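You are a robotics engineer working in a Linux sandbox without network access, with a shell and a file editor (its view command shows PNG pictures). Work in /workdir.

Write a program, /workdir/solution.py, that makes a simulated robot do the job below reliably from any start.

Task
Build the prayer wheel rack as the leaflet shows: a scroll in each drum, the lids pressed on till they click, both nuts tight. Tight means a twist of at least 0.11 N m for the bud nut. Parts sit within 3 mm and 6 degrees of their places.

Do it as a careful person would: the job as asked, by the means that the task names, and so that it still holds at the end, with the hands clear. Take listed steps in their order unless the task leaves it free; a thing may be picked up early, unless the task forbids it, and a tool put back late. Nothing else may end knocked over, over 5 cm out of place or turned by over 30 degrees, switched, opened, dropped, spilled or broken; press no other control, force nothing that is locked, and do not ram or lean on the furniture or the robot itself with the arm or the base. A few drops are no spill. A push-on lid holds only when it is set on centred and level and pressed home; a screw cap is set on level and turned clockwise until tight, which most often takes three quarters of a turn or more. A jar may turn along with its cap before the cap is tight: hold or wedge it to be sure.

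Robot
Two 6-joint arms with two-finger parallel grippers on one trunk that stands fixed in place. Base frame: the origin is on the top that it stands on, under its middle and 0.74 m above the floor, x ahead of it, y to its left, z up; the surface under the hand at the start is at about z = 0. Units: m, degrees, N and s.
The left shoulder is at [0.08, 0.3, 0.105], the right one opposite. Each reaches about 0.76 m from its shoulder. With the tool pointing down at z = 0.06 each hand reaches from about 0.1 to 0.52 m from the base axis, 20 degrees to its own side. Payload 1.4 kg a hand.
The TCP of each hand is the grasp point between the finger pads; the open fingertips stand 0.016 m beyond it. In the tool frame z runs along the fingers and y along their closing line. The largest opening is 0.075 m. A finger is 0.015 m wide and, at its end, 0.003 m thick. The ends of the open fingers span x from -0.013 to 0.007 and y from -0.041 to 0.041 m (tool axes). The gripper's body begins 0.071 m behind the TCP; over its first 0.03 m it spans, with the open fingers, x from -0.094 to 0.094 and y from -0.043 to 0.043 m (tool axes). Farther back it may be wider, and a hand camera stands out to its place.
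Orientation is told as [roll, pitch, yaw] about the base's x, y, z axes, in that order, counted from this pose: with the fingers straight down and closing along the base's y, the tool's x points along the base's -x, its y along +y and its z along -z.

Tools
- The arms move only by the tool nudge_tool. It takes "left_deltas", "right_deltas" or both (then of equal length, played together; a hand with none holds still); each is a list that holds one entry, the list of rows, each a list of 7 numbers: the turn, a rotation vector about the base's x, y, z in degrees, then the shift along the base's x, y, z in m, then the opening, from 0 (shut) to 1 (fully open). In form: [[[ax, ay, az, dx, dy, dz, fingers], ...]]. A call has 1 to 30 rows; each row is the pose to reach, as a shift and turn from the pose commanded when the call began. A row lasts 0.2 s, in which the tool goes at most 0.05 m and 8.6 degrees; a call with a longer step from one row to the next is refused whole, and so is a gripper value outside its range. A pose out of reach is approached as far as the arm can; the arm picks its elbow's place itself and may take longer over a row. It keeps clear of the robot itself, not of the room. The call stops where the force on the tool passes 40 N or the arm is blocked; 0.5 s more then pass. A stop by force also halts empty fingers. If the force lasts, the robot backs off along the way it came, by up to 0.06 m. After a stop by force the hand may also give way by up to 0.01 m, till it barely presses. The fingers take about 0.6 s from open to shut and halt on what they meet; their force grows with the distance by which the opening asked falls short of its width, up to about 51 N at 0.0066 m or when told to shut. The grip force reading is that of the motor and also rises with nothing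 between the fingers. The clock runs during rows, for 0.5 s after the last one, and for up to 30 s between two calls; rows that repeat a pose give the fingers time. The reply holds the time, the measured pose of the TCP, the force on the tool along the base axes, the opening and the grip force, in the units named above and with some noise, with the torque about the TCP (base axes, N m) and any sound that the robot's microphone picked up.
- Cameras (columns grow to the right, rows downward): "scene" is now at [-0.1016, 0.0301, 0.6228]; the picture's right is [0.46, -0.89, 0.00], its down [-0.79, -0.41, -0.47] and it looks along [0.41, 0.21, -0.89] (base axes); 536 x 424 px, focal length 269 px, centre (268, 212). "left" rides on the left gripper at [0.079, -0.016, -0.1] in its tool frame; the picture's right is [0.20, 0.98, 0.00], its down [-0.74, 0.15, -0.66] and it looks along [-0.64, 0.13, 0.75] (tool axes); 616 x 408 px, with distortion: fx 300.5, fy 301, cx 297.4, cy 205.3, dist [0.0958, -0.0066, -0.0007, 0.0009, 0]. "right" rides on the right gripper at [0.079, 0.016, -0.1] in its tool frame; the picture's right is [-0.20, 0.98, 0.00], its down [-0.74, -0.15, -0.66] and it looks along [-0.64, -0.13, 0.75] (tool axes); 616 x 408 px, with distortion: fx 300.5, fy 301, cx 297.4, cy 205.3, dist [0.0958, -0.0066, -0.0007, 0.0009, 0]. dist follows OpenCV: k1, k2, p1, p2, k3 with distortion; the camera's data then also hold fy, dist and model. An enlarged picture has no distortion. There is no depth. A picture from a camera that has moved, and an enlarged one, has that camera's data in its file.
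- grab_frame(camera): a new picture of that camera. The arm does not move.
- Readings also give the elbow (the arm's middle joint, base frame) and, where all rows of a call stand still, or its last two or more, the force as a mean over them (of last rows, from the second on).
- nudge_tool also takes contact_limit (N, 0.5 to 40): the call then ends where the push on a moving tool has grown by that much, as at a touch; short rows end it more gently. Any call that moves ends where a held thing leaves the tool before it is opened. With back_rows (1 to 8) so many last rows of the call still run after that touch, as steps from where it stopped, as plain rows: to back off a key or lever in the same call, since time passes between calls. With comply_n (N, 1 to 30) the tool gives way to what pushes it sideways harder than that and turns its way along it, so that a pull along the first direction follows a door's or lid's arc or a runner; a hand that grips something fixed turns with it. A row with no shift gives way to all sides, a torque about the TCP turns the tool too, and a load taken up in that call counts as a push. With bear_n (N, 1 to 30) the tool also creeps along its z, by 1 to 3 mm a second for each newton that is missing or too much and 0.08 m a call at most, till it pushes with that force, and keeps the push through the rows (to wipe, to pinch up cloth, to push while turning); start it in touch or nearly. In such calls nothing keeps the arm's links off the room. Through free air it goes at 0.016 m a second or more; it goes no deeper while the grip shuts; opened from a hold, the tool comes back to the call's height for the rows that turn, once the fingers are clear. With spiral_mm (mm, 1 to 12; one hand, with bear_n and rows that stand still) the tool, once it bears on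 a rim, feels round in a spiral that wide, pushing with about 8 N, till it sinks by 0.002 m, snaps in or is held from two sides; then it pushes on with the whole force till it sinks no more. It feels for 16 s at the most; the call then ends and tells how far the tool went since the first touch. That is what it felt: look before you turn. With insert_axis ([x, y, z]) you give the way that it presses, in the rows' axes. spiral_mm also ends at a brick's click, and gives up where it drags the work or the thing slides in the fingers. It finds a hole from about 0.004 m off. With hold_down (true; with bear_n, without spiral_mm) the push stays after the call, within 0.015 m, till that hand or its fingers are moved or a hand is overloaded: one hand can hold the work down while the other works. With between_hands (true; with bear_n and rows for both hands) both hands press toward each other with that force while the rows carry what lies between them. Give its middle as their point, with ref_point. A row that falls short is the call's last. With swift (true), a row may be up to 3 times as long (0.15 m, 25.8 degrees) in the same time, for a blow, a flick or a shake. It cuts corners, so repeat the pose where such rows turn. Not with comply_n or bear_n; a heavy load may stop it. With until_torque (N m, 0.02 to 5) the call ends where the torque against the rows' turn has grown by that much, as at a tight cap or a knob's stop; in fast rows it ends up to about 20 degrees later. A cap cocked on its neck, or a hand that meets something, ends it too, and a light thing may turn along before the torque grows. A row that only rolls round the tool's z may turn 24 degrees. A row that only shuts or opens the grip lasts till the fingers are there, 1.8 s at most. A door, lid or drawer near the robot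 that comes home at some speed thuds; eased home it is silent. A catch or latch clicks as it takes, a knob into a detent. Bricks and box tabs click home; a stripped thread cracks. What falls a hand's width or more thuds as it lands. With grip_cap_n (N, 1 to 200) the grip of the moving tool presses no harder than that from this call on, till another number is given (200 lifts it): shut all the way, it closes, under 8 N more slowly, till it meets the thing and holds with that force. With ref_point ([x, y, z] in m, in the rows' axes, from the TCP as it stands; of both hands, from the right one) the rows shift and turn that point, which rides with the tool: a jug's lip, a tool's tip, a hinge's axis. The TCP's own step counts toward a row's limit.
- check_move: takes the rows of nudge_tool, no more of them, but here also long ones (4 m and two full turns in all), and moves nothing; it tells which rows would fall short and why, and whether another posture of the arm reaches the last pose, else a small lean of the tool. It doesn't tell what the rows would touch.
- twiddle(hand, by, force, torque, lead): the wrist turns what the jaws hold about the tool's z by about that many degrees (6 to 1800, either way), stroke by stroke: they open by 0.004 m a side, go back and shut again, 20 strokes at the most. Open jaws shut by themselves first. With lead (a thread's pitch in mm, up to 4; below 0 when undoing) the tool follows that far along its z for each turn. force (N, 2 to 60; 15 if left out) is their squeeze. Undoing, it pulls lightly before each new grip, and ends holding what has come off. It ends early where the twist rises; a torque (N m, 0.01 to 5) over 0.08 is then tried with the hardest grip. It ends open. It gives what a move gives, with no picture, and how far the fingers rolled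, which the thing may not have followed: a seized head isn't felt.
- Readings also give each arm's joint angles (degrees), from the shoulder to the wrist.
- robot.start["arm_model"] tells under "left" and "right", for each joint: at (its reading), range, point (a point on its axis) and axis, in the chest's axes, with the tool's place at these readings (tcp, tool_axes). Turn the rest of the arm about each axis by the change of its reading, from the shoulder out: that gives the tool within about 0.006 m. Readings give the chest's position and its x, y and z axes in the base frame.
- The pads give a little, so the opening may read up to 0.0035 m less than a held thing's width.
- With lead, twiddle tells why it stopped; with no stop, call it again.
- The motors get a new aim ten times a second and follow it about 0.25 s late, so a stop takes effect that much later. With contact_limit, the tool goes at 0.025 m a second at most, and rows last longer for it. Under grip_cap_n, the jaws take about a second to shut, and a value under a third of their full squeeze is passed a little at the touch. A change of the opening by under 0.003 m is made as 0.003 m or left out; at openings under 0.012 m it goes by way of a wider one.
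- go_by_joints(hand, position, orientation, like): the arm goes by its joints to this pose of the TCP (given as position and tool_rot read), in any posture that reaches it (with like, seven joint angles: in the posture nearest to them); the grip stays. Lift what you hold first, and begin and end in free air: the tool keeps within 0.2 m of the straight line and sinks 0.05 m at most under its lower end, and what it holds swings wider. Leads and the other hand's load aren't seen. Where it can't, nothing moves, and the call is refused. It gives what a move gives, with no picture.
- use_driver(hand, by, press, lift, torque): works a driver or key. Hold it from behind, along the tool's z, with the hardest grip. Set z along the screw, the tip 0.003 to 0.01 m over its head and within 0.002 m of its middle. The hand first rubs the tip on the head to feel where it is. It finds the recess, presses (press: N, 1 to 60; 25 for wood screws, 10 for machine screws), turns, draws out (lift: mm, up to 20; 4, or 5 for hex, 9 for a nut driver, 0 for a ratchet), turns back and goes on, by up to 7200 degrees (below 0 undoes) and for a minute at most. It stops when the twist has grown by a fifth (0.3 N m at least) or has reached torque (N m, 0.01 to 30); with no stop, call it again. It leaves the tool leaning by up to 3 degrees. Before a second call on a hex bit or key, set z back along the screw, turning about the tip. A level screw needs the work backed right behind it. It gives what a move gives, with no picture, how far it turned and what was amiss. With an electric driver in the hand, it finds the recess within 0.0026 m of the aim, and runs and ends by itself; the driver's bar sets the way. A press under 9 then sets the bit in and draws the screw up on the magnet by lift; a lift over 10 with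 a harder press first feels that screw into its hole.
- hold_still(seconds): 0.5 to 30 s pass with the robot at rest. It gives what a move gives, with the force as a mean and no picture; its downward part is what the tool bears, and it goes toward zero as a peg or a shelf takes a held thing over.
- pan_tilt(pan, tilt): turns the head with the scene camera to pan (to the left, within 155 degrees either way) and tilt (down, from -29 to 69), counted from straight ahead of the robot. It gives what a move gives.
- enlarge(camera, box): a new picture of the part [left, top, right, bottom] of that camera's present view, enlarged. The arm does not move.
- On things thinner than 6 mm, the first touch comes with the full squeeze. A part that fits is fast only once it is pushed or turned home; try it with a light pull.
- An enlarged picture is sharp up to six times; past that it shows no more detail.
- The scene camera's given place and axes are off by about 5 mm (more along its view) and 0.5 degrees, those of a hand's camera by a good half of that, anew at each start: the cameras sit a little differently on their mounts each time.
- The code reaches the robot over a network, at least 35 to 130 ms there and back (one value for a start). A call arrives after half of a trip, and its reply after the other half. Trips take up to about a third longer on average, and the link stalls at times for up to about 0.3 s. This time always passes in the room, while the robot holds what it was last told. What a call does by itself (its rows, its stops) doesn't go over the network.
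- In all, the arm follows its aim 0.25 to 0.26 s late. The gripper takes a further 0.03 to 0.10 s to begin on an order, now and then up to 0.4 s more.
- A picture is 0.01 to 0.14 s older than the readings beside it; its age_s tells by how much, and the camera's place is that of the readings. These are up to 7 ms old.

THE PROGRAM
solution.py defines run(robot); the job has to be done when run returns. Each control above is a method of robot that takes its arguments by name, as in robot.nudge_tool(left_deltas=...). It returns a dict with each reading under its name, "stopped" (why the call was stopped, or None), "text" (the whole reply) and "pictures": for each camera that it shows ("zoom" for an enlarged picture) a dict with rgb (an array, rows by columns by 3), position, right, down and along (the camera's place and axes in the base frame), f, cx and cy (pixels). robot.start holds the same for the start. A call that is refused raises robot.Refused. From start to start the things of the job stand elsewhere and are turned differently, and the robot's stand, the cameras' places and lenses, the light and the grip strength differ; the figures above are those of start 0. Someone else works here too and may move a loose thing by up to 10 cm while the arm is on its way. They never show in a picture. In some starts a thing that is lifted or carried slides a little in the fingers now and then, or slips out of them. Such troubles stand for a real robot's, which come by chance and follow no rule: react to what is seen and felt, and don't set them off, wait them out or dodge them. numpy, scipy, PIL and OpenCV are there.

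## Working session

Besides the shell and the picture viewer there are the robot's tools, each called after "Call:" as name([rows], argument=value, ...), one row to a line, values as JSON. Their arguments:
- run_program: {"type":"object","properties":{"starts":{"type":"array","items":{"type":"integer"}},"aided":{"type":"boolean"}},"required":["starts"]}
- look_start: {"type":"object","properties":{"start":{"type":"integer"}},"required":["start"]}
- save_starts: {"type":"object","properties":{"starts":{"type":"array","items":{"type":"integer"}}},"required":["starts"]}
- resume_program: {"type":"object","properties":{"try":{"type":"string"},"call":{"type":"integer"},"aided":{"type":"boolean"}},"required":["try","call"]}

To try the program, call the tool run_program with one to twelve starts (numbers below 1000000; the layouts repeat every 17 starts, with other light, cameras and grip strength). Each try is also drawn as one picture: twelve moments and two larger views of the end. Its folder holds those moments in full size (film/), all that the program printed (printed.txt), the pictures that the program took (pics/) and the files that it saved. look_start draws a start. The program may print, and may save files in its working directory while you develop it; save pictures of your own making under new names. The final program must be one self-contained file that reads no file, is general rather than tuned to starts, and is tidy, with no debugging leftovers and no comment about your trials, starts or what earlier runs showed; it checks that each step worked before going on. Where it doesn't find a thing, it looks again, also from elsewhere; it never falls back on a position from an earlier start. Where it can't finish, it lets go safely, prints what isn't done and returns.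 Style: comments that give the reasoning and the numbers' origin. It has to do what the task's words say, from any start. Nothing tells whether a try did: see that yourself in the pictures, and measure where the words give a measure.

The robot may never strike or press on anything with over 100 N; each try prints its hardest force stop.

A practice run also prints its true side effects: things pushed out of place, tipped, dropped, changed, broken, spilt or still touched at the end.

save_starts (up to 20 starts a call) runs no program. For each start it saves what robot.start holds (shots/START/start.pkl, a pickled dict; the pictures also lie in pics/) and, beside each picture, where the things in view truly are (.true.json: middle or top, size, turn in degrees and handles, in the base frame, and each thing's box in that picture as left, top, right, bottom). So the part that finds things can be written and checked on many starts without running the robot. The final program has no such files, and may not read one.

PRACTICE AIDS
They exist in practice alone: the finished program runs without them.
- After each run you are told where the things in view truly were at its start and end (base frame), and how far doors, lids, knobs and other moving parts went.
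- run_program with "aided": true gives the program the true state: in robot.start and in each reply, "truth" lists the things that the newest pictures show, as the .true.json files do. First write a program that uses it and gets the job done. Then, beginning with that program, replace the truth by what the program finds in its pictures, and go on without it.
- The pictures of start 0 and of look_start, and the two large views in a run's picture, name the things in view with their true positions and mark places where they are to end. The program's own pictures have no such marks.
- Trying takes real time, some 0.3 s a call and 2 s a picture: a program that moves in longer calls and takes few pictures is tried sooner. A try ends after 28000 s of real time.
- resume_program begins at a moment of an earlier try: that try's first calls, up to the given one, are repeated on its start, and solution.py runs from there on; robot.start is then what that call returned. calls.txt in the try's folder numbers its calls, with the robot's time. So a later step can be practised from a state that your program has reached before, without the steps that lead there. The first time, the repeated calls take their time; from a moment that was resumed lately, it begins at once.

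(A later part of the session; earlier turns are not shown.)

```bash
cd /workdir; ls; wc -l src/*.py dev/hooks.py; cat src/a_geometry.py
```

```text
bak
build.py
dev
fake
lg
mont.py
pics
res
runs
shots
solution.py
src
start0
  136 src/a_geometry.py
  319 src/b_vision.py
  106 src/c_models.py
  265 src/d_arm.py
  294 src/e_world.py
  238 src/f_plan.py
  216 src/g_skills.py
  148 src/h_job.py
   62 dev/hooks.py
 1784 total
import itertools

import cv2
import numpy as np
from scipy.spatial.transform import Rotation

inv, norm = np.linalg.inv, np.linalg.norm
MM = 1e-3
UP = np.array([0, 0, 1.0])


# ---------------------------------------------------------------------------------------------
# Rigid motions. A pose is a 4 x 4 matrix; a small step is (rotation vector in rad, shift in m).
# ---------------------------------------------------------------------------------------------

def unit(v):
    return v / np.maximum(norm(v, axis=-1, keepdims=True), 1e-12)


def ramp(x, lo, hi):
    return np.clip((x - lo) / (hi - lo), 0, 1)


def shift(x=0.0, y=0.0, z=0.0):
    T = np.eye(4)
    T[:3, 3] = x, y, z
    return T


def turn(axis, degrees):
    """Rotation about axis 0, 1 or 2; an array of angles gives an array of poses."""
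    a = np.radians(degrees)
    i, j = (axis + 1) % 3, (axis + 2) % 3
    T = np.zeros(np.shape(a) + (4, 4))
    T[..., axis, axis] = T[..., 3, 3] = 1
    T[..., i, i] = T[..., j, j] = np.cos(a)
    T[..., j, i] = np.sin(a)
    T[..., i, j] = -np.sin(a)
    return T


def step(d):
    T = shift(*d[3:])
    T[:3, :3] = Rotation.from_rotvec(d[:3]).as_matrix()
    return T


def gap(A, B):
    """The step, in A's axes, that leads from pose A to pose B."""
    T = inv(A) @ B
    return np.r_[Rotation.from_matrix(T[:3, :3]).as_rotvec(), T[:3, 3]]


def apply(T, P):
    return np.asarray(P, float) @ np.swapaxes(T[..., :3, :3], -1, -2) + (
        T[:3, 3] if T.ndim == 2 else T[..., None, :3, 3])


def miss(T, goal, point):
    """The turn, and the shift of a point that rides with T, that lead to the goal; in the base's axes."""
    return np.r_[Rotation.from_matrix(goal[:3, :3] @ T[:3, :3].T).as_rotvec(), apply(goal, point) - apply(T, point)]


def spread(degrees, mm):
    """Covariance of a step, from standard deviations (one number or one per axis)."""
    return np.diag(np.r_[np.radians(degrees) * np.ones(3), np.multiply(mm, MM) * np.ones(3)] ** 2)


def heading(v):
    return np.degrees(np.arctan2(v[..., 1], v[..., 0]))


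# ---------------------------------------------------------------------------------------------
# Arm kinematics. The lengths are those of robot.start["arm_model"]. Joints, in degrees: base,
# shoulder, elbow, wrist pitch, wrist yaw, roll, with the same signs for both arms.
# ---------------------------------------------------------------------------------------------

SIDE = {"left": 1, "right": -1}
SHOULDER, UPPER_ARM, FOREARM, ELBOW_BEND, WRIST = 0.02, 0.264, 0.25224, 13.76, 0.074
ROLL_TO_TCP = shift(0.044, 0, 0.1662)
DOWN = turn(1, 180)  # the tool at orientation [0, 0, 0]
LIMITS = np.array([[-148, -88, 14, -88, -88, -118], [148, 118, 175, 88, 88, 118]])


def base_of(hand):
    return np.array([0.06, 0.3 * SIDE[hand], 0.105])


def links(hand, q):
    """Poses of shoulder, elbow, wrist pitch, wrist yaw and TCP; q may be an array of postures."""
    q = np.asarray(q, float).T
    shoulder = shift(*base_of(hand)) @ turn(2, q[0]) @ shift(x=SHOULDER) @ turn(1, q[1])
    elbow = shoulder @ shift(z=UPPER_ARM) @ turn(1, q[2] - ELBOW_BEND)
    pitch = elbow @ shift(z=FOREARM) @ turn(1, q[3] + ELBOW_BEND - 180)
    yaw = pitch @ shift(z=-WRIST) @ turn(0, q[4])
    return shoulder, elbow, pitch, yaw, yaw @ turn(2, q[5]) @ DOWN @ ROLL_TO_TCP


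def forward(hand, q):
    return links(hand, q)[-1]


def jacobian(hand, q):
    """The TCP's turn and shift (base axes) per radian of each joint; q may be an array of postures."""
    shoulder, elbow, pitch, yaw, tool = links(hand, q)
    joints = ((shift(*base_of(hand)) + 0 * tool, 2), (shoulder, 1), (elbow, 1), (pitch, 1), (yaw, 0), (yaw, 2))
    return np.stack([np.concatenate([T[..., :3, k], np.cross(T[..., :3, k], (tool - T)[..., :3, 3])], -1)
                     for T, k in joints], -1)


def inverse(hand, T):
    """The posture (elbow up) for a TCP pose or an array of them; NaN where out of reach."""
    T = T @ inv(ROLL_TO_TCP) @ DOWN
    c = T[..., :3, 3] - base_of(hand)
    base = heading(c)
    M = turn(2, -base) @ T
    pitch = np.arctan2(M[..., 0, 2], M[..., 2, 2])
    r = np.hypot(c[..., 0], c[..., 1]) + WRIST * np.sin(pitch) - SHOULDER
    z = c[..., 2] + WRIST * np.cos(pitch)
    cosine = (r * r + z * z - UPPER_ARM ** 2 - FOREARM ** 2) / (2 * UPPER_ARM * FOREARM)
    bend = np.arccos(np.where(np.abs(cosine) <= 1, cosine, np.nan))
    lift = np.arctan2(r, z) - np.arctan2(FOREARM * np.sin(bend), UPPER_ARM + FOREARM * np.cos(bend))
    lift, elbow = np.degrees(lift), np.degrees(bend) + ELBOW_BEND
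    return np.stack([base, lift, elbow, np.degrees(pitch) + 180 - lift - elbow,
                     np.degrees(np.arcsin(np.clip(-M[..., 1, 2], -1, 1))),
                     np.degrees(np.arctan2(M[..., 1, 0], M[..., 1, 1]))], -1)


def room_in_joints(q):
    """Degrees left to the nearest joint limit; below 0 for a posture that can't be taken."""
    return np.nan_to_num(np.minimum(q - LIMITS[0], LIMITS[1] - q).min(-1), nan=-99)


def pointing(yaw, tilt):
    """Tool orientation with a level closing line, the fingers tilted from plumb toward yaw."""
    return turn(2, yaw) @ turn(1, -np.asarray(tilt)) @ DOWN
```

```bash
cd /workdir; cat src/b_vision.py
```

```text
# ---------------------------------------------------------------------------------------------
# Pictures, and shapes whose outlines are fitted to them
# ---------------------------------------------------------------------------------------------

def sample(image, uv):
    """Bilinear samples of an image at an array of pixel positions."""
    flat = uv.reshape(-1, 2).astype(np.float32)
    if not len(flat):
        return np.zeros(uv.shape[:-1] + image.shape[2:])
    rows = np.pad(flat, ((0, -len(flat) % 1024), (0, 0))).reshape(-1, 1024, 2)
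    out = cv2.remap(image, rows, None, cv2.INTER_LINEAR, borderMode=cv2.BORDER_REPLICATE)
    return out.reshape(-1, *image.shape[2:])[:len(flat)].reshape(uv.shape[:-1] + image.shape[2:])


class View:
    """A picture with its lens, and maps (0 to 1) of where it shows which material."""

    def __init__(self, picture):
        self.picture = picture  #DEV
        self.rgb = cv2.GaussianBlur(picture["rgb"].astype(np.float32), (0, 0), 0.6)
        self.size = np.array(self.rgb.shape[1::-1])
        self.f = np.array([picture["f"], picture.get("fy", picture["f"])])
        self.centre = np.array([picture["cx"], picture["cy"]]) - 0.5  # as an index, not a corner
        self.dist = np.array(picture.get("dist", np.zeros(5)), float)
        self.told = shift(*picture["position"])
        axes = np.array([picture["right"], picture["down"], picture["along"]]).T
        self.told[:3, :3] = Rotation.from_matrix(axes).as_matrix()
        # Ratios of the channels don't depend on the brightness. With u = log R/G, v = log G/B
        # the table is at (0.26, 0.38) give or take 0.06, grey and white near (0.05, 0.05), brass
        # and paper at v > 0.9, copper at u > 0.6, and lacquer, even with a sheen, at u > v + 0.2.
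        log = np.log(self.rgb + 4)
        u, v = log[..., 0] - log[..., 1], log[..., 1] - log[..., 2]
        gold = ramp(v, 0.55, 0.9)
        self.warmth, self.blocked = u + v, np.zeros_like(u)
        self.maps = {"gold": gold,
                     "copper": np.maximum(gold, ramp(u, 0.4, 0.62) * ramp(v, 0.25, 0.45)),
                     "red": ramp(u - v, 0.03, 0.22) * ramp(u, 0.08, 0.18),
                     "black": ramp(self.rgb[..., 0], 110, 70) * ramp(u + v, 0.75, 0.5),
                     "wood": ((np.abs(u - 0.28) < 0.17) & (np.abs(v - 0.42) < 0.2)).astype(np.float32)}

    def project(self, P):
        """Pixels of points given in the camera's axes."""
        depth = np.maximum(P[..., 2], 1e-3)
        x, y = P[..., 0] / depth, P[..., 1] / depth
        k1, k2, p1, p2, _ = self.dist
        r2 = np.minimum(x * x + y * y, 4)
        k = 1 + r2 * (k1 + k2 * r2)
        return np.stack([x * k + 2 * p1 * x * y + p2 * (r2 + 2 * x * x),
                         y * k + p1 * (r2 + 2 * y * y) + 2 * p2 * x * y], -1) * self.f + self.centre

    def on_level(self, camera, uv, z):
        """Where the ray of a pixel meets the level z, or None."""
        plain = np.reshape((uv - self.centre) / self.f, (1, 1, 2))
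        ray = camera[:3, :3] @ np.r_[cv2.undistortPoints(plain, np.eye(3), self.dist).ravel(), 1]
        return camera[:3, 3] + ray * (z - camera[2, 3]) / ray[2] if ray[2] < -0.1 else None

    def inside(self, uv, margin=2):
        return ((uv > margin) & (uv < self.size - 1 - margin)).all(-1)

    def shows(self, uv):
        return self.inside(uv) & (sample(self.blocked, uv) < 0.5)


# Each shape gives its outline as seen from an eye (points, and the outward normals of the planes
# of sight through them), and tells which points it hides from that eye. Shapes are given in mm.

class Box:
    def __init__(self, centre, size, colour="red", bevel=1.6):
        self.centre, self.half = np.multiply(centre, MM), np.multiply(size, MM / 2)
        self.colour, self.bevel = colour, bevel * MM

    def outline(self, eye):
        e, core, P, N = eye - self.centre, self.half - self.bevel, [], []
        for k, a, b in itertools.product(range(3), (-1, 1), (-1, 1)):
            i, j = (k + 1) % 3, (k + 2) % 3
            if (e[i] * a > self.half[i]) != (e[j] * b > self.half[j]):
                count = max(2, round(self.half[k] / (2.5 * MM)))
                Q = np.zeros((count, 3))
                Q[:, k] = ((np.arange(count) + 0.5) / count * 2 - 1) * (core[k] - MM)
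                Q[:, i], Q[:, j] = a * core[i], b * core[j]
                n = unit(np.cross(np.eye(3)[k], Q - e))
                N.append(n * np.sign(n[:, i] * a + n[:, j] * b)[:, None])
                P.append(self.centre + Q + self.bevel * N[-1])
        return np.vstack(P + [np.zeros((0, 3))]), np.vstack(N + [np.zeros((0, 3))])

    def hides(self, eye, P, grow):
        d = eye - P + 1e-12
        a, b = (self.centre - self.half - grow - P) / d, (self.centre + self.half + grow - P) / d
        near, far = np.minimum(a, b).max(1), np.maximum(a, b).min(1)
        return (far > near) & (far > 0) & (near < 1)

    def distance(self, P):
        d = np.abs(P - self.centre) - self.half
        return norm(np.maximum(d, 0), axis=-1) + np.minimum(d.max(-1), 0)


class Turned:
    """A convex body of revolution; the profile lists (radius, height) from the bottom up. One can
    look into it from above through its bore. Its outline has a point every pitch."""

    def __init__(self, profile, colour, x=0, pitch=2, bore=0):
        self.r, self.z, self.bore = *np.transpose(profile) * MM, bore * MM
        self.centre, self.colour, self.pitch = np.array([x * MM, 0, 0]), colour, pitch * MM

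    def outline(self, eye):
        e, r, z = eye - self.centre, self.r, self.z
        # Each face (bottom, the bands, top) is seen up to some angle round from the eye's side.
        # A band ends there in a straight edge; a corner ring shows between two such angles.
        n = np.vstack([[0, -1], unit(np.c_[np.diff(z), -np.diff(r)]), [0, 1]])
        cosine = (n[:, 0] * np.r_[r[0], r] - n[:, 1] * (e[2] - np.r_[z[0], z])) / np.maximum(
            n[:, 0] * norm(e[:2]), 1e-9)
        end, rows = np.arccos(np.clip(cosine, -1, 1)), []  # angle, radius, height, tangent
        for k in range(len(r)):
            count = round(abs(end[k + 1] - end[k]) * r[k] / self.pitch)
            rows += [(end[k] + (end[k + 1] - end[k]) * (i + 0.5) / count, r[k], z[k], 0, 1, 0)
                     for i in range(count)]
            if k + 1 < len(r) and abs(cosine[k + 1]) < 1:
                dr, dz = r[k + 1] - r[k], z[k + 1] - z[k]
                count = round(np.hypot(dr, dz) / self.pitch)
                rows += [(end[k + 1], r[k] + dr * (i + 0.5) / count, z[k] + dz * (i + 0.5) / count,
                          dr, 0, dz) for i in range(count)]
        rows = np.reshape(rows, (-1, 6))
        rows = np.vstack([rows, rows * [-1, 1, 1, 1, 1, 1]])
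        a = np.arctan2(e[1], e[0]) + rows[:, 0]
        out = np.c_[np.cos(a), np.sin(a), 0 * a]
        Q = rows[:, 1:2] * out + rows[:, 2:3] * UP
        N = unit(np.cross(rows[:, 3:4] * out + rows[:, 4:5] * np.cross(UP, out) + rows[:, 5:] * UP, Q - e))
        return self.centre + Q, N * np.sign(((Q - z.mean() * UP) * N).sum(1))[:, None]

    def beyond(self, P):
        """How far points lie outside the profile, to the side (negative inside)."""
        return np.hypot(P[..., 0] - self.centre[0], P[..., 1]) - np.interp(P[..., 2], self.z, self.r)

    def hides(self, eye, P, grow):
        p, d = P - self.centre, eye - P + 1e-12
        a, b = (d[:, :2] ** 2).sum(1), (p[:, :2] * d[:, :2]).sum(1)
        root = np.sqrt(np.maximum(b * b - a * ((p[:, :2] ** 2).sum(1) - (self.r.max() + grow) ** 2), 0))
        low, high = (self.z[0] - grow - p[:, 2]) / d[:, 2], (self.z[-1] + grow - p[:, 2]) / d[:, 2]
        near = np.maximum(np.maximum((-b - root) / a, np.minimum(low, high)), 0)
        far = np.minimum(np.minimum((-b + root) / a, np.maximum(low, high)), 1)
        t = near[:, None] + (far - near)[:, None] * np.linspace(0.03, 0.97, 7)
        rays = p[:, None] + t[..., None] * d[:, None]
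        solid = (self.beyond(rays + self.centre) < grow) & (norm(rays[..., :2], axis=-1) > self.bore - grow)
        return (far > near) & solid.any(1)

    def distance(self, P):
        d = np.stack([self.beyond(P), np.maximum(self.z[0] - P[..., 2], P[..., 2] - self.z[-1])], -1)
        return norm(np.maximum(d, 0), axis=-1) + np.minimum(d.max(-1), 0)


class Ring:
    """A circle that shows as a plain edge from above (facing 1) or from below (facing -1)."""
    colour = "plain"

    def __init__(self, r, z, x=0, facing=1):
        self.r, self.centre, self.facing = r * MM, np.array([x, 0, z]) * MM, facing

    def outline(self, eye):
        count = max(12, round(np.pi * self.r / MM)) * int((eye - self.centre)[2] * self.facing > 0)
        a = np.linspace(0, 2 * np.pi, count, endpoint=False)
        out = np.c_[np.cos(a), np.sin(a), 0 * a]
        Q = self.centre + self.r * out
        N = unit(np.cross(np.cross(UP, out), Q - eye))
        return Q, N * np.sign((N * out).sum(1))[:, None]

    def hides(self, eye, P, grow):
        return np.zeros(len(P), bool)

    def distance(self, P):
        return np.ones(P.shape[:-1])


class Wedge:
    """A length of one finger between two sections, each (z, x back, x front, y inside, y outside)."""

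    def __init__(self, sections, width, side, colour):
        self.corners = np.array([[(back, inner, z), (front, inner, z), (front, outer, z), (back, outer, z)]
                                 for z, back, front, inner, outer in sections]) * MM
        self.corners[..., 1] = side * (self.corners[..., 1] + width / 2)
        a, b = self.corners
        self.middle, self.colour = self.corners.mean((0, 1)), colour
        normals = np.vstack([unit(np.cross(np.roll(a, -1, 0) - a, b - a)), UP, UP])
        points = np.vstack([a, a[0], b[0]])
        self.normals = normals * np.sign(((points - self.middle) * normals).sum(1))[:, None]
        self.levels = (self.normals * points).sum(1)

    def outline(self, eye):
        seen, (a, b) = self.normals @ eye > self.levels, self.corners
        lines = [(a[k], b[k]) for k in range(4) if seen[k] != seen[k - 1 if k else 3]]
        lines += [(a[k], a[(k + 1) % 4]) for k in range(4) if seen[k] != seen[4] and a[0, 2] > 0.015]
        P, N = [np.zeros((0, 3))], [np.zeros((0, 3))]
        for start, end in lines:
            count = max(2, round(norm(end - start) / (1.5 * MM)))
            P.append(start + (end - start) * ((np.arange(count) + 0.5) / count)[:, None])
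            n = unit(np.cross(end - start, P[-1] - eye))
            N.append(n * np.sign(((P[-1] - self.middle) * n).sum(1))[:, None])
        return np.vstack(P), np.vstack(N)

    def hides(self, eye, P, grow):
        rate = (eye - P) @ self.normals.T + 1e-12
        t = (self.levels + grow - P @ self.normals.T) / rate
        near, far = np.where(rate < 0, t, 0).max(1), np.where(rate > 0, t, 1).min(1)
        return far > np.maximum(near, 0)


def outline(shapes, T, others=()):
    """Visible outline points, normals and materials of a model that stands at T before the camera.
    others lists what may hide it, as (pose before the camera, shapes)."""
    eye = inv(T)[:3, 3]
    pieces = [(i, *shape.outline(eye)) for i, shape in enumerate(shapes) if shape.colour]
    P, N = np.vstack([p[1] for p in pieces]), np.vstack([p[2] for p in pieces])
    owner = np.concatenate([np.full(len(p[1]), p[0]) for p in pieces])
    C = np.array([shapes[i].colour for i in owner], str)
    before, keep = P + unit(eye - P) * 2 * MM, np.ones(len(P), bool)
    behind = P + 0.5 * (P - eye) + 1.2 * MM * N  # an edge doesn't show against its own material
    for i, shape in enumerate(shapes):
        alike = (C == shape.colour) & (shape.colour in ("red", "copper", "gold"))
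        keep &= (owner == i) | ~shape.hides(eye, np.where(alike[:, None], behind, before), 0.2 * MM)
    for pose, screen in others:
        far_eye, far_points = inv(pose)[:3, 3], apply(inv(pose) @ T, before)
        for shape in screen:
            keep &= ~shape.hides(far_eye, far_points, 0.6 * MM)
    return P[keep], N[keep], C[keep]


def in_pixels(view, T, P, N):
    """Outline points in the picture: pixels, normals, pixels per step of the model, and if in view."""
    points, normals, tiny = apply(T, P), N @ T[:3, :3].T, 1e-5
    uv = view.project(points)
    along = unit(view.project(points + tiny * np.cross(normals, unit(points))) - uv)
    n = np.c_[along[:, 1], -along[:, 0]]
    rate = ((view.project(points + tiny * normals) - uv) * n).sum(1)[:, None] / tiny
    return uv, n * np.sign(rate), np.c_[np.cross(P, N), N] * np.abs(rate), (points[:, 2] > 0.02) & view.shows(uv)


def search(view, shapes, T, cov, others=(), seed=0, rounds=6, count=400):
    """Coarse pose (model to camera): an annealed random search, within the covariance cov, for the
    outline that has the model's material on its inner side and not on its outer side."""
    rng, root, colour = np.random.default_rng(seed), np.linalg.cholesky(cov), shapes[0].colour
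    X = np.zeros((1, 6))
    for level in range(rounds):
        best, width = T @ step(root @ X[0]), 0.5 ** level
        P, N, C = outline(shapes, best, others if level > 1 else ())
        pick = np.flatnonzero(C == colour)
        pick = pick[::max(1, len(pick) // 120)]
        uv, n, J, shown = in_pixels(view, best, P[pick], N[pick])
        if shown.sum() < 5:
            break
        doubt = np.sqrt(np.median(((J[shown] @ root) ** 2).sum(1))) * width
        blur = max(1.0, min(0.3 * doubt, 0.2 * np.ptp(uv[shown], axis=0).min()))
        if doubt < 0.7:
            break
        image = cv2.GaussianBlur(view.maps[colour], (0, 0), 0.7 * blur)
        X = np.vstack([X, X[rng.integers(len(X), size=count)] + rng.normal(size=(count, 6)) * width])
        D = X @ root.T
        R = T[:3, :3] @ Rotation.from_rotvec(D[:, :3]).as_matrix()
        U = view.project(P[pick] @ R.transpose(0, 2, 1) + apply(T, D[:, 3:])[:, None])
        contrast = (sample(image, U - 1.3 * blur * n) - sample(image, U + 1.3 * blur * n)) * view.inside(U, 0)
        score = contrast.sum(1) / max(shown.sum(), 0.3 * len(pick)) - 0.004 * (X ** 2).sum(1)
        X = X[np.argsort(-score)[:count // (20 if level < rounds // 2 else 60)]]
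    return T @ step(root @ X[0])


def edges(view, uv, n, C, reach):
    """The four likeliest edges along each normal: their offsets in pixels and their weights."""
    d = np.arange(-reach - 3, reach + 3.01, 0.5)
    line, across = uv[:, None] + d[:, None] * n[:, None], np.c_[-n[:, 1], n[:, 0]][:, None]
    rgb = sum(sample(view.rgb, line + k * across) for k in (-1.2, 0, 1.2)) / 3
    change, light = norm(rgb[:, 8:-4] - rgb[:, 4:-8], axis=2), rgb.mean(2) + 25
    inner, outer, fits = light[:, 2:-10], light[:, 10:-2], np.ones(change.shape)
    contrast = change / np.sqrt(inner * outer)
    for colour in set(C):
        k = C == colour
        if colour in view.maps:  # that material inside, and best another one outside
            m = sample(view.maps[colour], line[k])
            fits[k] = 0.25 * m[:, 1:-11] + 0.75 * np.clip(m[:, 1:-11] - m[:, 11:-1], -0.3, 1)
        elif colour == "steel":  # greyer than what lies behind it
            m = sample(view.warmth, line[k])
            fits[k] = ramp(m[:, 10:-2] - m[:, 2:-10], -0.02, 0.12)
    weight = np.maximum(fits, 0) * contrast / (contrast + 0.12) * view.inside(line[:, 6:-6], 1)
    before, here, after = change[:, :-2], change[:, 1:-1], change[:, 2:]
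    weight = weight[:, 1:-1] * ((here >= before) & (here > after))
    offset = d[7:-7] + 0.25 * (before - after) / np.minimum(before - 2 * here + after, -1e-6)
    offset += (0.4 * (outer - inner) / (outer + inner))[:, 1:-1]  # blur lets the light side grow
    best = np.argsort(-weight, 1)[:, :4]
    return np.take_along_axis(offset, best, 1), np.take_along_axis(weight, best, 1)


def fit(view, shapes, T, prior, cov, others=()):
    """Fine pose from the edges near the outline at T, weighed against the pose prior (covariance
    cov). Returns the pose, its covariance, the share of the outline found and its point count."""
    # A seventh unknown lets blur and shading swell the whole outline by some 0.3 pixels, which
    # would otherwise pass for nearness. In close views the model's own error outweighs the pixel.
    W, reaches = np.pad(inv(cov), (0, 1)) + np.diag([0] * 6 + [0.3 ** -2]), [7, 4, 3]
    fuzz = np.clip(0.25 * MM * view.f[0] / norm(T[:3, 3]), 1, 2.5)
    for _ in range(9):
        reach = fuzz * reaches[0]
        P, N, C = outline(shapes, T, others)
        uv, n, J, shown = in_pixels(view, T, P, N)
        if shown.sum() < 8:
            return T, cov, 0.0, 0
        offset, weight = edges(view, uv[shown], n[shown], C[shown], reach)
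        J, x, off_prior = np.c_[J, C != "plain"][shown], np.zeros(7), np.r_[gap(prior, T), 0]
        for sigma in np.geomspace(0.45 * reach, 0.16 * reach, 6):
            w = weight * np.exp(-0.5 * ((offset - (J @ x)[:, None]) / sigma) ** 2)
            w /= w.sum(1, keepdims=True) + 0.08
            found = w.sum(1)
            # Neighbouring points err alike, so each counts as twice as noisy as it is.
            H = J.T @ (J * found[:, None]) / (2 * sigma) ** 2 + W
            x = np.linalg.solve(H, J.T @ (w * offset).sum(1) / (2 * sigma) ** 2 - W @ off_prior)
        T = T @ step(x[:6])
        if np.abs(J[:, :6] @ x[:6]).max() < 0.3 * reach:  # settled at this reach
            reaches.pop(0)
            if not reaches:
                break
    fit.last = dict(P=P[shown], M=N[shown], C=C[shown], J=J, w=found, swell=x[6], sigma=sigma, res=(w * offset).sum(1) / np.maximum(found, 1e-9) - J @ x)  #DEV
    return T, inv(H)[:6, :6], found.mean(), len(found)
```

```bash
cd /workdir; cat src/c_models.py src/d_arm.py
```

```text
# ---------------------------------------------------------------------------------------------
# The things of the job and the robot's body, in mm. The sizes were measured by fitting these very
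# shapes to close pictures. A model's origin is the middle of its underside.
# ---------------------------------------------------------------------------------------------

SPINDLES, STUDS = (-76, 0, 76), (-128, 128)
SPINDLE_TOP, STUD_TOP = 118.5, 131.7

SHAPES = {
    "stand": [Box((0, 0, 13.25), (290, 84, 26.5))]
    + [Box((x, 0, 67.25), (22, 22, 81.5)) for x in STUDS]
    + [Turned([(2.9, 108), (2.9, 130.2), (1.8, STUD_TOP)], "steel", x) for x in STUDS]
    + [Turned([(2.5, 26.5), (2.5, 115.6), (0.8, SPINDLE_TOP)], "steel", x, pitch=3) for x in SPINDLES],
    "bush": [Turned([(10, 0), (10, 9)], "gold", pitch=1.2), Ring(4, 9)],
    "drum": [Turned([(26.7, 40.3), (26.7, 45.7), (25.6, 48.2)], "copper", bore=23.4),
             Turned([(25.2, 0), (26.7, 2.2), (26.7, 8)], "copper", bore=23.4),
             Turned([(25.6, 8), (25.6, 40.3)], "copper", bore=23.4), Ring(23.4, 48.2)],
    "scroll": [Turned([(18, 0), (19, 1), (19, 35.6), (17.7, 36.9)], "gold"), Ring(3.4, 35)],
    "lid": [Turned([(26, 6.2), (26, 9), (8.6, 14)], "gold"),
            Turned([(8.6, 14), (8.6, 25), (7.6, 26)], "plain", pitch=1.5), Ring(2.85, 26)],
    "rail": [Box((0, 0, 7.5), (290, 30, 15), bevel=1.2)] + [Ring(3.6, 15, x) for x in SPINDLES + STUDS],
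    "nut": [Turned([(10, 0), (12.6, 2.9), (12.7, 12.2), (5.2, 21.5), (0.9, 27)], "gold", pitch=1.5)],
}


class Kind:
    """How one kind of part is held and where it goes. Lengths are given in mm, the grip in N."""

    def __init__(self, name, places, seat, height, width, low, pad, grip):
        self.name, self.places, self.grip = name, places, grip
        self.seat, self.height = seat * MM, height * MM  # its underside on the stand; its height
        self.width, self.low = width * MM, low * MM  # width where it is held; fingertips' height
        self.pad = np.array([pad[0], 0, pad[1]]) * MM  # the point of the pads that meets its axis
        self.tip = (STUD_TOP if places == STUDS or name == "rail" else SPINDLE_TOP) * MM


# In the leaflet's order. Drum and scroll are held high, so that they hang plumb and the scroll can
# be let well into its drum; a lid is held by its knob.
KINDS = {kind.name: kind for kind in (
    Kind("bush", SPINDLES, 26.5, 9, 20, 2.5, (-1, 11), 20),
    Kind("drum", SPINDLES, 35.5, 48, 52, 27, (-5, 5), 30),
    Kind("scroll", SPINDLES, 38.5, 37, 38, 24, (-2, 10), 12),
    Kind("lid", SPINDLES, 77.3, 26, 17, 15.5, (-1, 11), 30),
    Kind("rail", (0,), 108, 15, 30, 3, (-2, 10), 45),
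    Kind("nut", STUDS, 123, 27, 25.5, 3, (-1, 11), 25))}

OPEN = 0.075
FINGER = [(15.5, -5.4, 5.5, 0, 2.8), (2.5, -17.5, 5.6, 0, 5.0), (-11.6, -30.1, 5.6, 0.85, 7.55),
          (-40.5, -56.7, 5.5, 2.7, 19.8), (-62, -85, 5.5, 3.5, 29)]


def finger_shapes(width):
    wedges = [Wedge(FINGER[i:i + 2], width, side, "black" if i < 3 else None)
              for side in (-1, 1) for i in range(4)]
    return wedges + [Box((-38, 0, -80), (106, 70 + width / MM, 40), None)]


def chain(start, end, radius, count):
    """Balls (x, y, z, radius) along a line."""
    return np.c_[np.linspace(start, end, count), np.full(count, radius)]


def hand_balls(hand, width):
    """The hand as balls in tool axes. Their radii include a margin that grows away from the tips."""
    balls, table = [], np.array(FINGER)[::-1]
    for z in (15.5, 9, 2.5, -4, -11.6, -19, -26, -33, -40.5, -51, -62):
        back, front, _, thick = (np.interp(z, table[:, 0], table[:, k]) for k in range(1, 5))
        for side in (-1, 1):
            y = side * (width / 2 / MM + thick / 2)
            inset = min(thick / 2, (front - back) / 4)
            balls.append(chain((back + inset, y, z), (front - inset, y, z), thick / 2 + 0.5,
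                               2 + int((front - back) / max(thick, 9))))
    balls += [chain((x, -36, -84), (x, 36, -84), 17, 5) for x in (-84, -64, -44, -24, -4)]
    balls += [chain((-44, 0, -120), (-44, 0, -165), 38, 3), chain((15, 0, -125), (65, 0, -115), 12, 4),
              [(89, -16 * SIDE[hand], -111, 25)]]  # motor, the camera's stalk, the camera
    return np.vstack(balls) * MM


def part_balls(name):
    if name == "rail":
        return np.vstack([chain((-138, y, 7.5), (138, y, 7.5), 8.5, 15) for y in (-7, 7)]) * MM
    kind = KINDS[name]
    r = 0.026 if name == "lid" else kind.width / 2
    return np.array([(r * np.cos(a), r * np.sin(a), z, MM) for a in np.radians(range(0, 360, 45))
                     for z in (0, min(kind.height, r))] + [(0, 0, 0, MM)])


FOOT_PLATES = [Box((60, y, 6), (74, 202, 12)) for y in (-300, 300)]
# The arms' columns, and the head's post, which leans back from its foot at the origin.
FIXED_BALLS = np.vstack([chain((60, y, 25), (70, y, 105), 50, 3) for y in (-300, 300)]
                        + [chain((0, 0, 50), (-120, 0, 440), 27, 14), [(0, 0, 0, 55)]]) * MM


def link_balls(hand, q):
    """Balls for the upper arm (the first six), forearm and wrist; q may be an array of postures."""
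    shoulder, elbow, pitch, yaw, tool = links(hand, q)
    pieces = [(shoulder, chain((0, 0, 45), (0, 0, 264), 44, 6)), (elbow, chain((-55, 0, 14), (-40, 0, 75), 48, 2)),
              (elbow, chain((-32, 0, 120), (0, 0, 252), 38, 4)), (yaw, chain((0, 0, 0), (0, 0, 0), 40, 1))]
    return np.concatenate([carried(T, balls * MM) for T, balls in pieces], -2)


def carried(T, balls):
    points = apply(T, balls[:, :3])
    return np.concatenate([points, np.broadcast_to(balls[:, 3:], points.shape[:-1] + (1,))], -1)


# ---------------------------------------------------------------------------------------------
# What is known only roughly: joint zeros, camera mounts and the things' poses share one Kalman
# filter, so that every picture improves both the things' places and the arm that took it.
# ---------------------------------------------------------------------------------------------

class Setback(Exception):
    """A step didn't work out; the job looks again and tries anew."""


class Belief:
    def __init__(self):
        self.x, self.P = np.zeros(0), np.zeros((0, 0))

    def add(self, cov):
        slot = len(self.x) + np.arange(len(cov))
        self.x, self.P = np.pad(self.x, (0, len(cov))), np.pad(self.P, (0, len(cov)))
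        self.loosen(slot, cov)
        return slot

    def loosen(self, slot, cov, keep=1.0):
        """Keep that share of what is known about these numbers, and add new doubt."""
        keep = keep * np.ones(len(slot))
        self.x[slot] *= keep
        self.P[slot] *= keep[:, None]
        self.P[:, slot] *= keep
        self.P[np.ix_(slot, slot)] += cov

    def predict(self, pose, slots):
        """For a function that gives a pose: its value, its slope and its covariance."""
        T, J, tiny = pose(), np.zeros((6, len(self.x))), 1e-5
        for i in np.unique(slots):
            self.x[i] += tiny
            J[:, i] = gap(T, pose()) / tiny
            self.x[i] -= tiny
        return T, J, J @ self.P @ J.T + spread(0.03, 0.1)

    def learn(self, pose, J, before, T, after):
        """Take in that this pose, expected with covariance before, is T with covariance after."""
        gain = self.P @ J.T @ inv(before)
        for _ in range(3):  # repeated, since the first errors are too large for one linear step
            self.x += gain @ gap(pose(), T)
        self.P -= gain @ (before - after) @ gain.T
        self.P = (self.P + self.P.T) / 2


def on_table(mm, degrees=0.1):
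    """Covariance of something that stands flat, its place and heading known that well."""
    return spread((0.1, 0.1, degrees), (mm, mm, 0.15))


class Thing:
    """A rigid thing whose pose is given in that of its carrier: the table, the stand or an arm."""

    def __init__(self, belief, name, pose, cov):
        self.belief, self.name, self.shapes = belief, name, SHAPES[name]
        self.kind, self.size = KINDS.get(name), 0.16 if name in ("stand", "rail") else 0.045
        self.carrier, self.anchor, self.slot = None, pose, belief.add(cov)
        self.place, self.fast = None, False  # where on the stand it sits, and if it is done with

    def local(self):
        return self.anchor @ step(self.belief.x[self.slot])

    def pose(self):
        return self.carrier.pose() @ self.local() if self.carrier else self.local()

    def slots(self):
        return np.r_[self.slot, self.carrier.slots()] if self.carrier else self.slot

    def put(self, carrier, local, cov):
        self.carrier, self.anchor = carrier, local
        self.belief.loosen(self.slot, cov, keep=0)


# Friction lets each joint trail its command by LAG degrees, and by LOADED more for each metre of
# lever that the arm's weight has on it (both measured by reversing). The joints' stiffness, in
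# N m per radian, comes from the force readings with the fingers on the table.
LAG, LOADED = np.array([0.4, 0.2, 0.2, 0.85, 0.8, 0.85]), np.array([0, 3.6, 3.6, 2.2, 1.5, 0])
STIFFNESS = np.array([80, 80, 80, 10, 10, 10])
# What an arm's readings leave out, as standard deviations (from pictures of a known thing in many
# postures). Fixed: the joints' zeros (degrees), their sag (degrees per metre of lever) and a shift
# of the tool (m). Changing as the arm moves: the joints' play (degrees) and a further drift (m).
ZERO, SAG, OFFSET = np.array([1.5, 2.5, 3, 4, 3, 3]), np.full(4, 4.0), np.full(3, 0.03)
PLAY, DRIFT = np.array([0.22, 0.12, 0.12, 0.2, 0.25, 0.3]), np.full(3, 0.002)


class Arm:
    """One arm. Postures q are motor readings; poses are where the tool is believed to be truly."""

    def __init__(self, rig, hand):
        self.rig, self.belief, self.hand = rig, rig.belief, hand
        # The fingertips are read to some millimetres in front of the arm, whatever the joints' errors.
        front = inverse(hand, shift(0.35, 0.3 * SIDE[hand], 0.1) @ DOWN)
        cov = np.diag(np.r_[ZERO, SAG, OFFSET, PLAY, DRIFT] ** 2)
        H = jacobian(hand, front)[3:] @ np.radians(self.effects(front))
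        self.unknown = cov - cov @ H.T @ inv(H @ cov @ H.T + np.eye(3) * 0.007 ** 2) @ H @ cov
        self.slot = self.belief.add(self.unknown)
        self.mount = self.belief.add(spread(0.35, (2.5, 2.5, 4)))
        self.q, self.load, self.opening, self.lag = None, None, 1.0, np.zeros((2, 6))
        self.take(rig.robot.start)
        self.command, self.told, self.adrift = self.q.copy(), self.reading, False
        self.lens = inv(self.reading) @ View(rig.robot.start["pictures"][hand]).told

    def take(self, reply):
        """Take over the readings of a reply."""
        j, side = reply[self.hand + "_joint angles"], SIDE[self.hand]
        q = np.array([-side * j[0], j[1], j[3], j[4], side * (j[5] - 90), side * j[6]])
        self.reading = shift(*reply[self.hand + "_position"])
        self.reading[:3, :3] = Rotation.from_euler(
            "xyz", reply[self.hand + "_tool_rot"], degrees=True).as_matrix() @ DOWN[:3, :3]
        if self.q is not None and np.abs(q - self.q).max() > 0.15:
            moved = np.abs(q - self.q)
            keep = np.exp(-np.r_[moved / 10, np.full(3, (norm(moved) / 50) ** 1.5)])
            fresh = np.r_[PLAY, DRIFT] ** 2 * (1 - keep ** 2) + np.r_[np.minimum(moved, 0.6 * PLAY), 0, 0, 0] ** 2
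            self.belief.loosen(self.slot[-9:], np.diag(fresh), keep)
        self.q, self.here, self.width = q, self.effects(q), reply[self.hand + "_gripper_width"]

    def levers(self, q):
        """For each joint, the lever that the weight of the arm beyond it has on it."""
        points = [T[..., :3, 3] for T in links(self.hand, q)]
        axes = jacobian(self.hand, q)[..., :3, :]
        levers = [(np.cross(UP, np.mean(points[i + 1:], 0) - points[i]) * axes[..., i + 1]).sum(-1) for i in range(4)]
        return np.stack([0 * levers[0], *levers, 0 * levers[0]], -1)

    def leads(self, q):
        """By how much a command has to lead each joint to turn it down (first row) or up."""
        levers = self.levers(q)
        half = LAG + LOADED * np.abs(levers)
        return np.array([-half, half]) - 0.2 * LOADED * levers + self.lag

    def effects(self, q):
        """How many degrees each joint truly differs from its reading, per unit of each unknown."""
        J = jacobian(self.hand, q)
        Jt, sags = np.swapaxes(J, -1, -2), self.levers(q)[..., None, 1:5]
        shifts = np.degrees(np.linalg.solve(Jt @ J + np.eye(6) * 0.03 ** 2, Jt[..., 3:]))
        own = np.broadcast_to(np.eye(6), J.shape)
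        return np.concatenate([own, own[..., 1:5] * sags, shifts, own, shifts], -1)

    def true(self, q):
        return q + self.effects(q) @ self.belief.x[self.slot]

    def pose(self):
        return forward(self.hand, self.q + self.here @ self.belief.x[self.slot])

    def slots(self):
        return self.slot

    def balls(self):
        return np.vstack([link_balls(self.hand, self.true(self.q)),
                          carried(self.pose(), hand_balls(self.hand, self.width))])

    def posture(self, T):
        """The readings at which the tool truly is at T (or at each of an array of poses)."""
        wanted = inverse(self.hand, T)
        fine = np.isfinite(wanted).all(-1)
        q = wanted[fine]
        for _ in range(5 if len(q) else 0):
            q = q + wanted[fine] - self.true(q)
        wanted[fine] = q
        return wanted

    def rows(self, commands):
        poses = forward(self.hand, commands)
        turns = Rotation.from_matrix(poses[:, :3, :3] @ self.told[:3, :3].T).as_rotvec(degrees=True)
        return [np.c_[turns, poses[:, :3, 3] - self.told[:3, 3], np.full(len(poses), self.opening)].tolist()]

    def spaced(self, postures, stride=0.047, degrees=8.2, start=None):
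        """The postures, with as many between them as keep each row within these steps."""
        out = [self.command if start is None else start]
        for q in postures:
            for count in itertools.count(1):
                way = np.linspace(out[-1], q, count + 1)
                T = forward(self.hand, way)
                turned = Rotation.from_matrix(T[1:, :3, :3] @ T[:-1, :3, :3].transpose(0, 2, 1)).magnitude()
                if norm(np.diff(T[:, :3, 3], axis=0), axis=1).max() <= stride and turned.max() <= np.radians(degrees):
                    break
            out += list(way[1:])
        return np.array(out[1:])

    def send(self, commands, **options):
        """Give joint commands as rows. Raises a Setback where the robot ends the call early."""
        commands = self.spaced(np.clip(commands, LIMITS[0] + 0.3, LIMITS[1] - 0.3))
        for part in np.array_split(commands, (len(commands) + 29) // 30):
            reply = self.rig.call("nudge_tool", **{self.hand + "_deltas": self.rows(part)}, **options)
            self.command, self.told = part[-1], forward(self.hand, part[-1])
            DEV.cmds.append((DEV.calls, self.hand, self.q, self.command))  #DEV
            if reply["stopped"]:
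                self.lose_track()
                if "until_torque" in options:
                    break
                raise Setback(f"the {self.hand} arm stopped: {reply['stopped']}")
        return reply

    def lose_track(self):
        """Rows count from the last command, and a call that ends early leaves that near the tool."""
        self.command, self.told, self.adrift = self.q.copy(), self.reading, True

    def regain_track(self):
        """A move by joints goes to an absolute pose, so that the command is known again."""
        if self.adrift:
            T = forward(self.hand, self.q)
            angles = Rotation.from_matrix((T @ DOWN)[:3, :3]).as_euler("xyz", degrees=True)
            self.command, self.told, self.adrift = self.q.copy(), T, False
            self.rig.call("go_by_joints", hand=self.hand, position=T[:3, 3].tolist(), orientation=angles.tolist())
            log("regained", self.hand, self.command - self.q)  #DEV

    def follow(self, path, learn=0.35, **options):
        """Pass through postures. Each joint's command leads by its friction lag, so that it arrives.
        The lags are corrected by the share learn of what is left; that is for free air only."""
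        path = np.vstack([self.q, path])
        if not np.isfinite(path).all():
            raise Setback("a pose is out of reach")
        lead, commands, way, true = self.command - self.q, [], np.zeros(6), self.true(path)
        for i in range(1, len(path)):
            ahead = true[i:] - true[i - 1]
            far = np.abs(ahead) > 0.12  # a joint with less to go is better left where it sticks
            first = np.sign(ahead[far.argmax(0), range(6)]) * far.any(0)
            way = np.where(first != 0, first, way)
            lead = np.where(way == 0, lead, np.where(way > 0, *self.leads(path[i])[::-1]))
            commands.append(path[i] + lead - np.where(way != 0, 0, true[i] - true[0]))
        reply = self.send(commands + commands[-1:], **options)
        left = path[-1] - self.q
        log("follow", self.hand, "miss", -left, "mm", (forward(self.hand, self.q) - forward(self.hand, path[-1]))[:3, 3] / MM, "way", way)  #DEV
        if learn and not self.adrift:
            if np.abs(left).max() > 3:
                self.lose_track()
                raise Setback(f"the {self.hand} arm fell short")
            for j in np.flatnonzero((true[-1] - true[max(len(true) - 3, 0)]) * way > 0.45):
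                side = int(way[j] > 0)
                self.lag[side, j] = np.clip(self.lag[side, j] + learn * left[j], -0.8, 0.8)
        return reply

    def line(self, goal, stride=0.012, **options):
        """Take the tool straight to a pose, by that far a row."""
        start = self.pose()
        d = gap(start, goal)
        count = int(max(norm(d[3:]) / stride, norm(d[:3]) / (3 * stride))) + 1
        return self.follow(self.posture(np.array([start @ step(d * t) for t in np.linspace(0, 1, count + 1)[1:]])),
                           **options)

    def swing(self, postures):
        """Go through postures by the joints, easing off at the end so as not to overshoot."""
        path = self.spaced(postures, 0.04, 7.5, self.q)
        last = np.vstack([self.q, path])[-2]
        self.follow(np.vstack([path[:-1], last + 0.6 * (path[-1] - last), path[-1]]))

    def settle(self, goal):
        """Arrive at a pose to about 0.5 mm. Small steps are lost in the friction, so the tool backs
        off upward and comes in with every joint turning, each the way it goes on as the tool sinks."""
        q, above = self.posture(np.array([goal, shift(z=5 * MM) @ goal]))
        side = np.where(np.abs(above - q) > 0.05, np.sign(above - q), np.where(self.command > self.q, -1, 1))
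        back = side * np.maximum(np.abs(above - q), 0.6)
        self.follow([q + back, q + back, q + back / 2, q], learn=0.6)

    def bearing(self, point, force):
        """What has to be added to a command for a point of the tool to bear down with that force."""
        lever = self.pose()[:3, :3] @ point
        wrench = -force * np.r_[np.cross(lever, UP), UP]
        return np.degrees(wrench @ jacobian(self.hand, self.true(self.q)) / STIFFNESS)

    def set_fingers(self, width, force=None):
        """Open to a width, or with a width of 0 grip with that force."""
        self.opening = min(width / OPEN, 1.0)
        self.send([self.command], **({"grip_cap_n": force} if force else {}))
```

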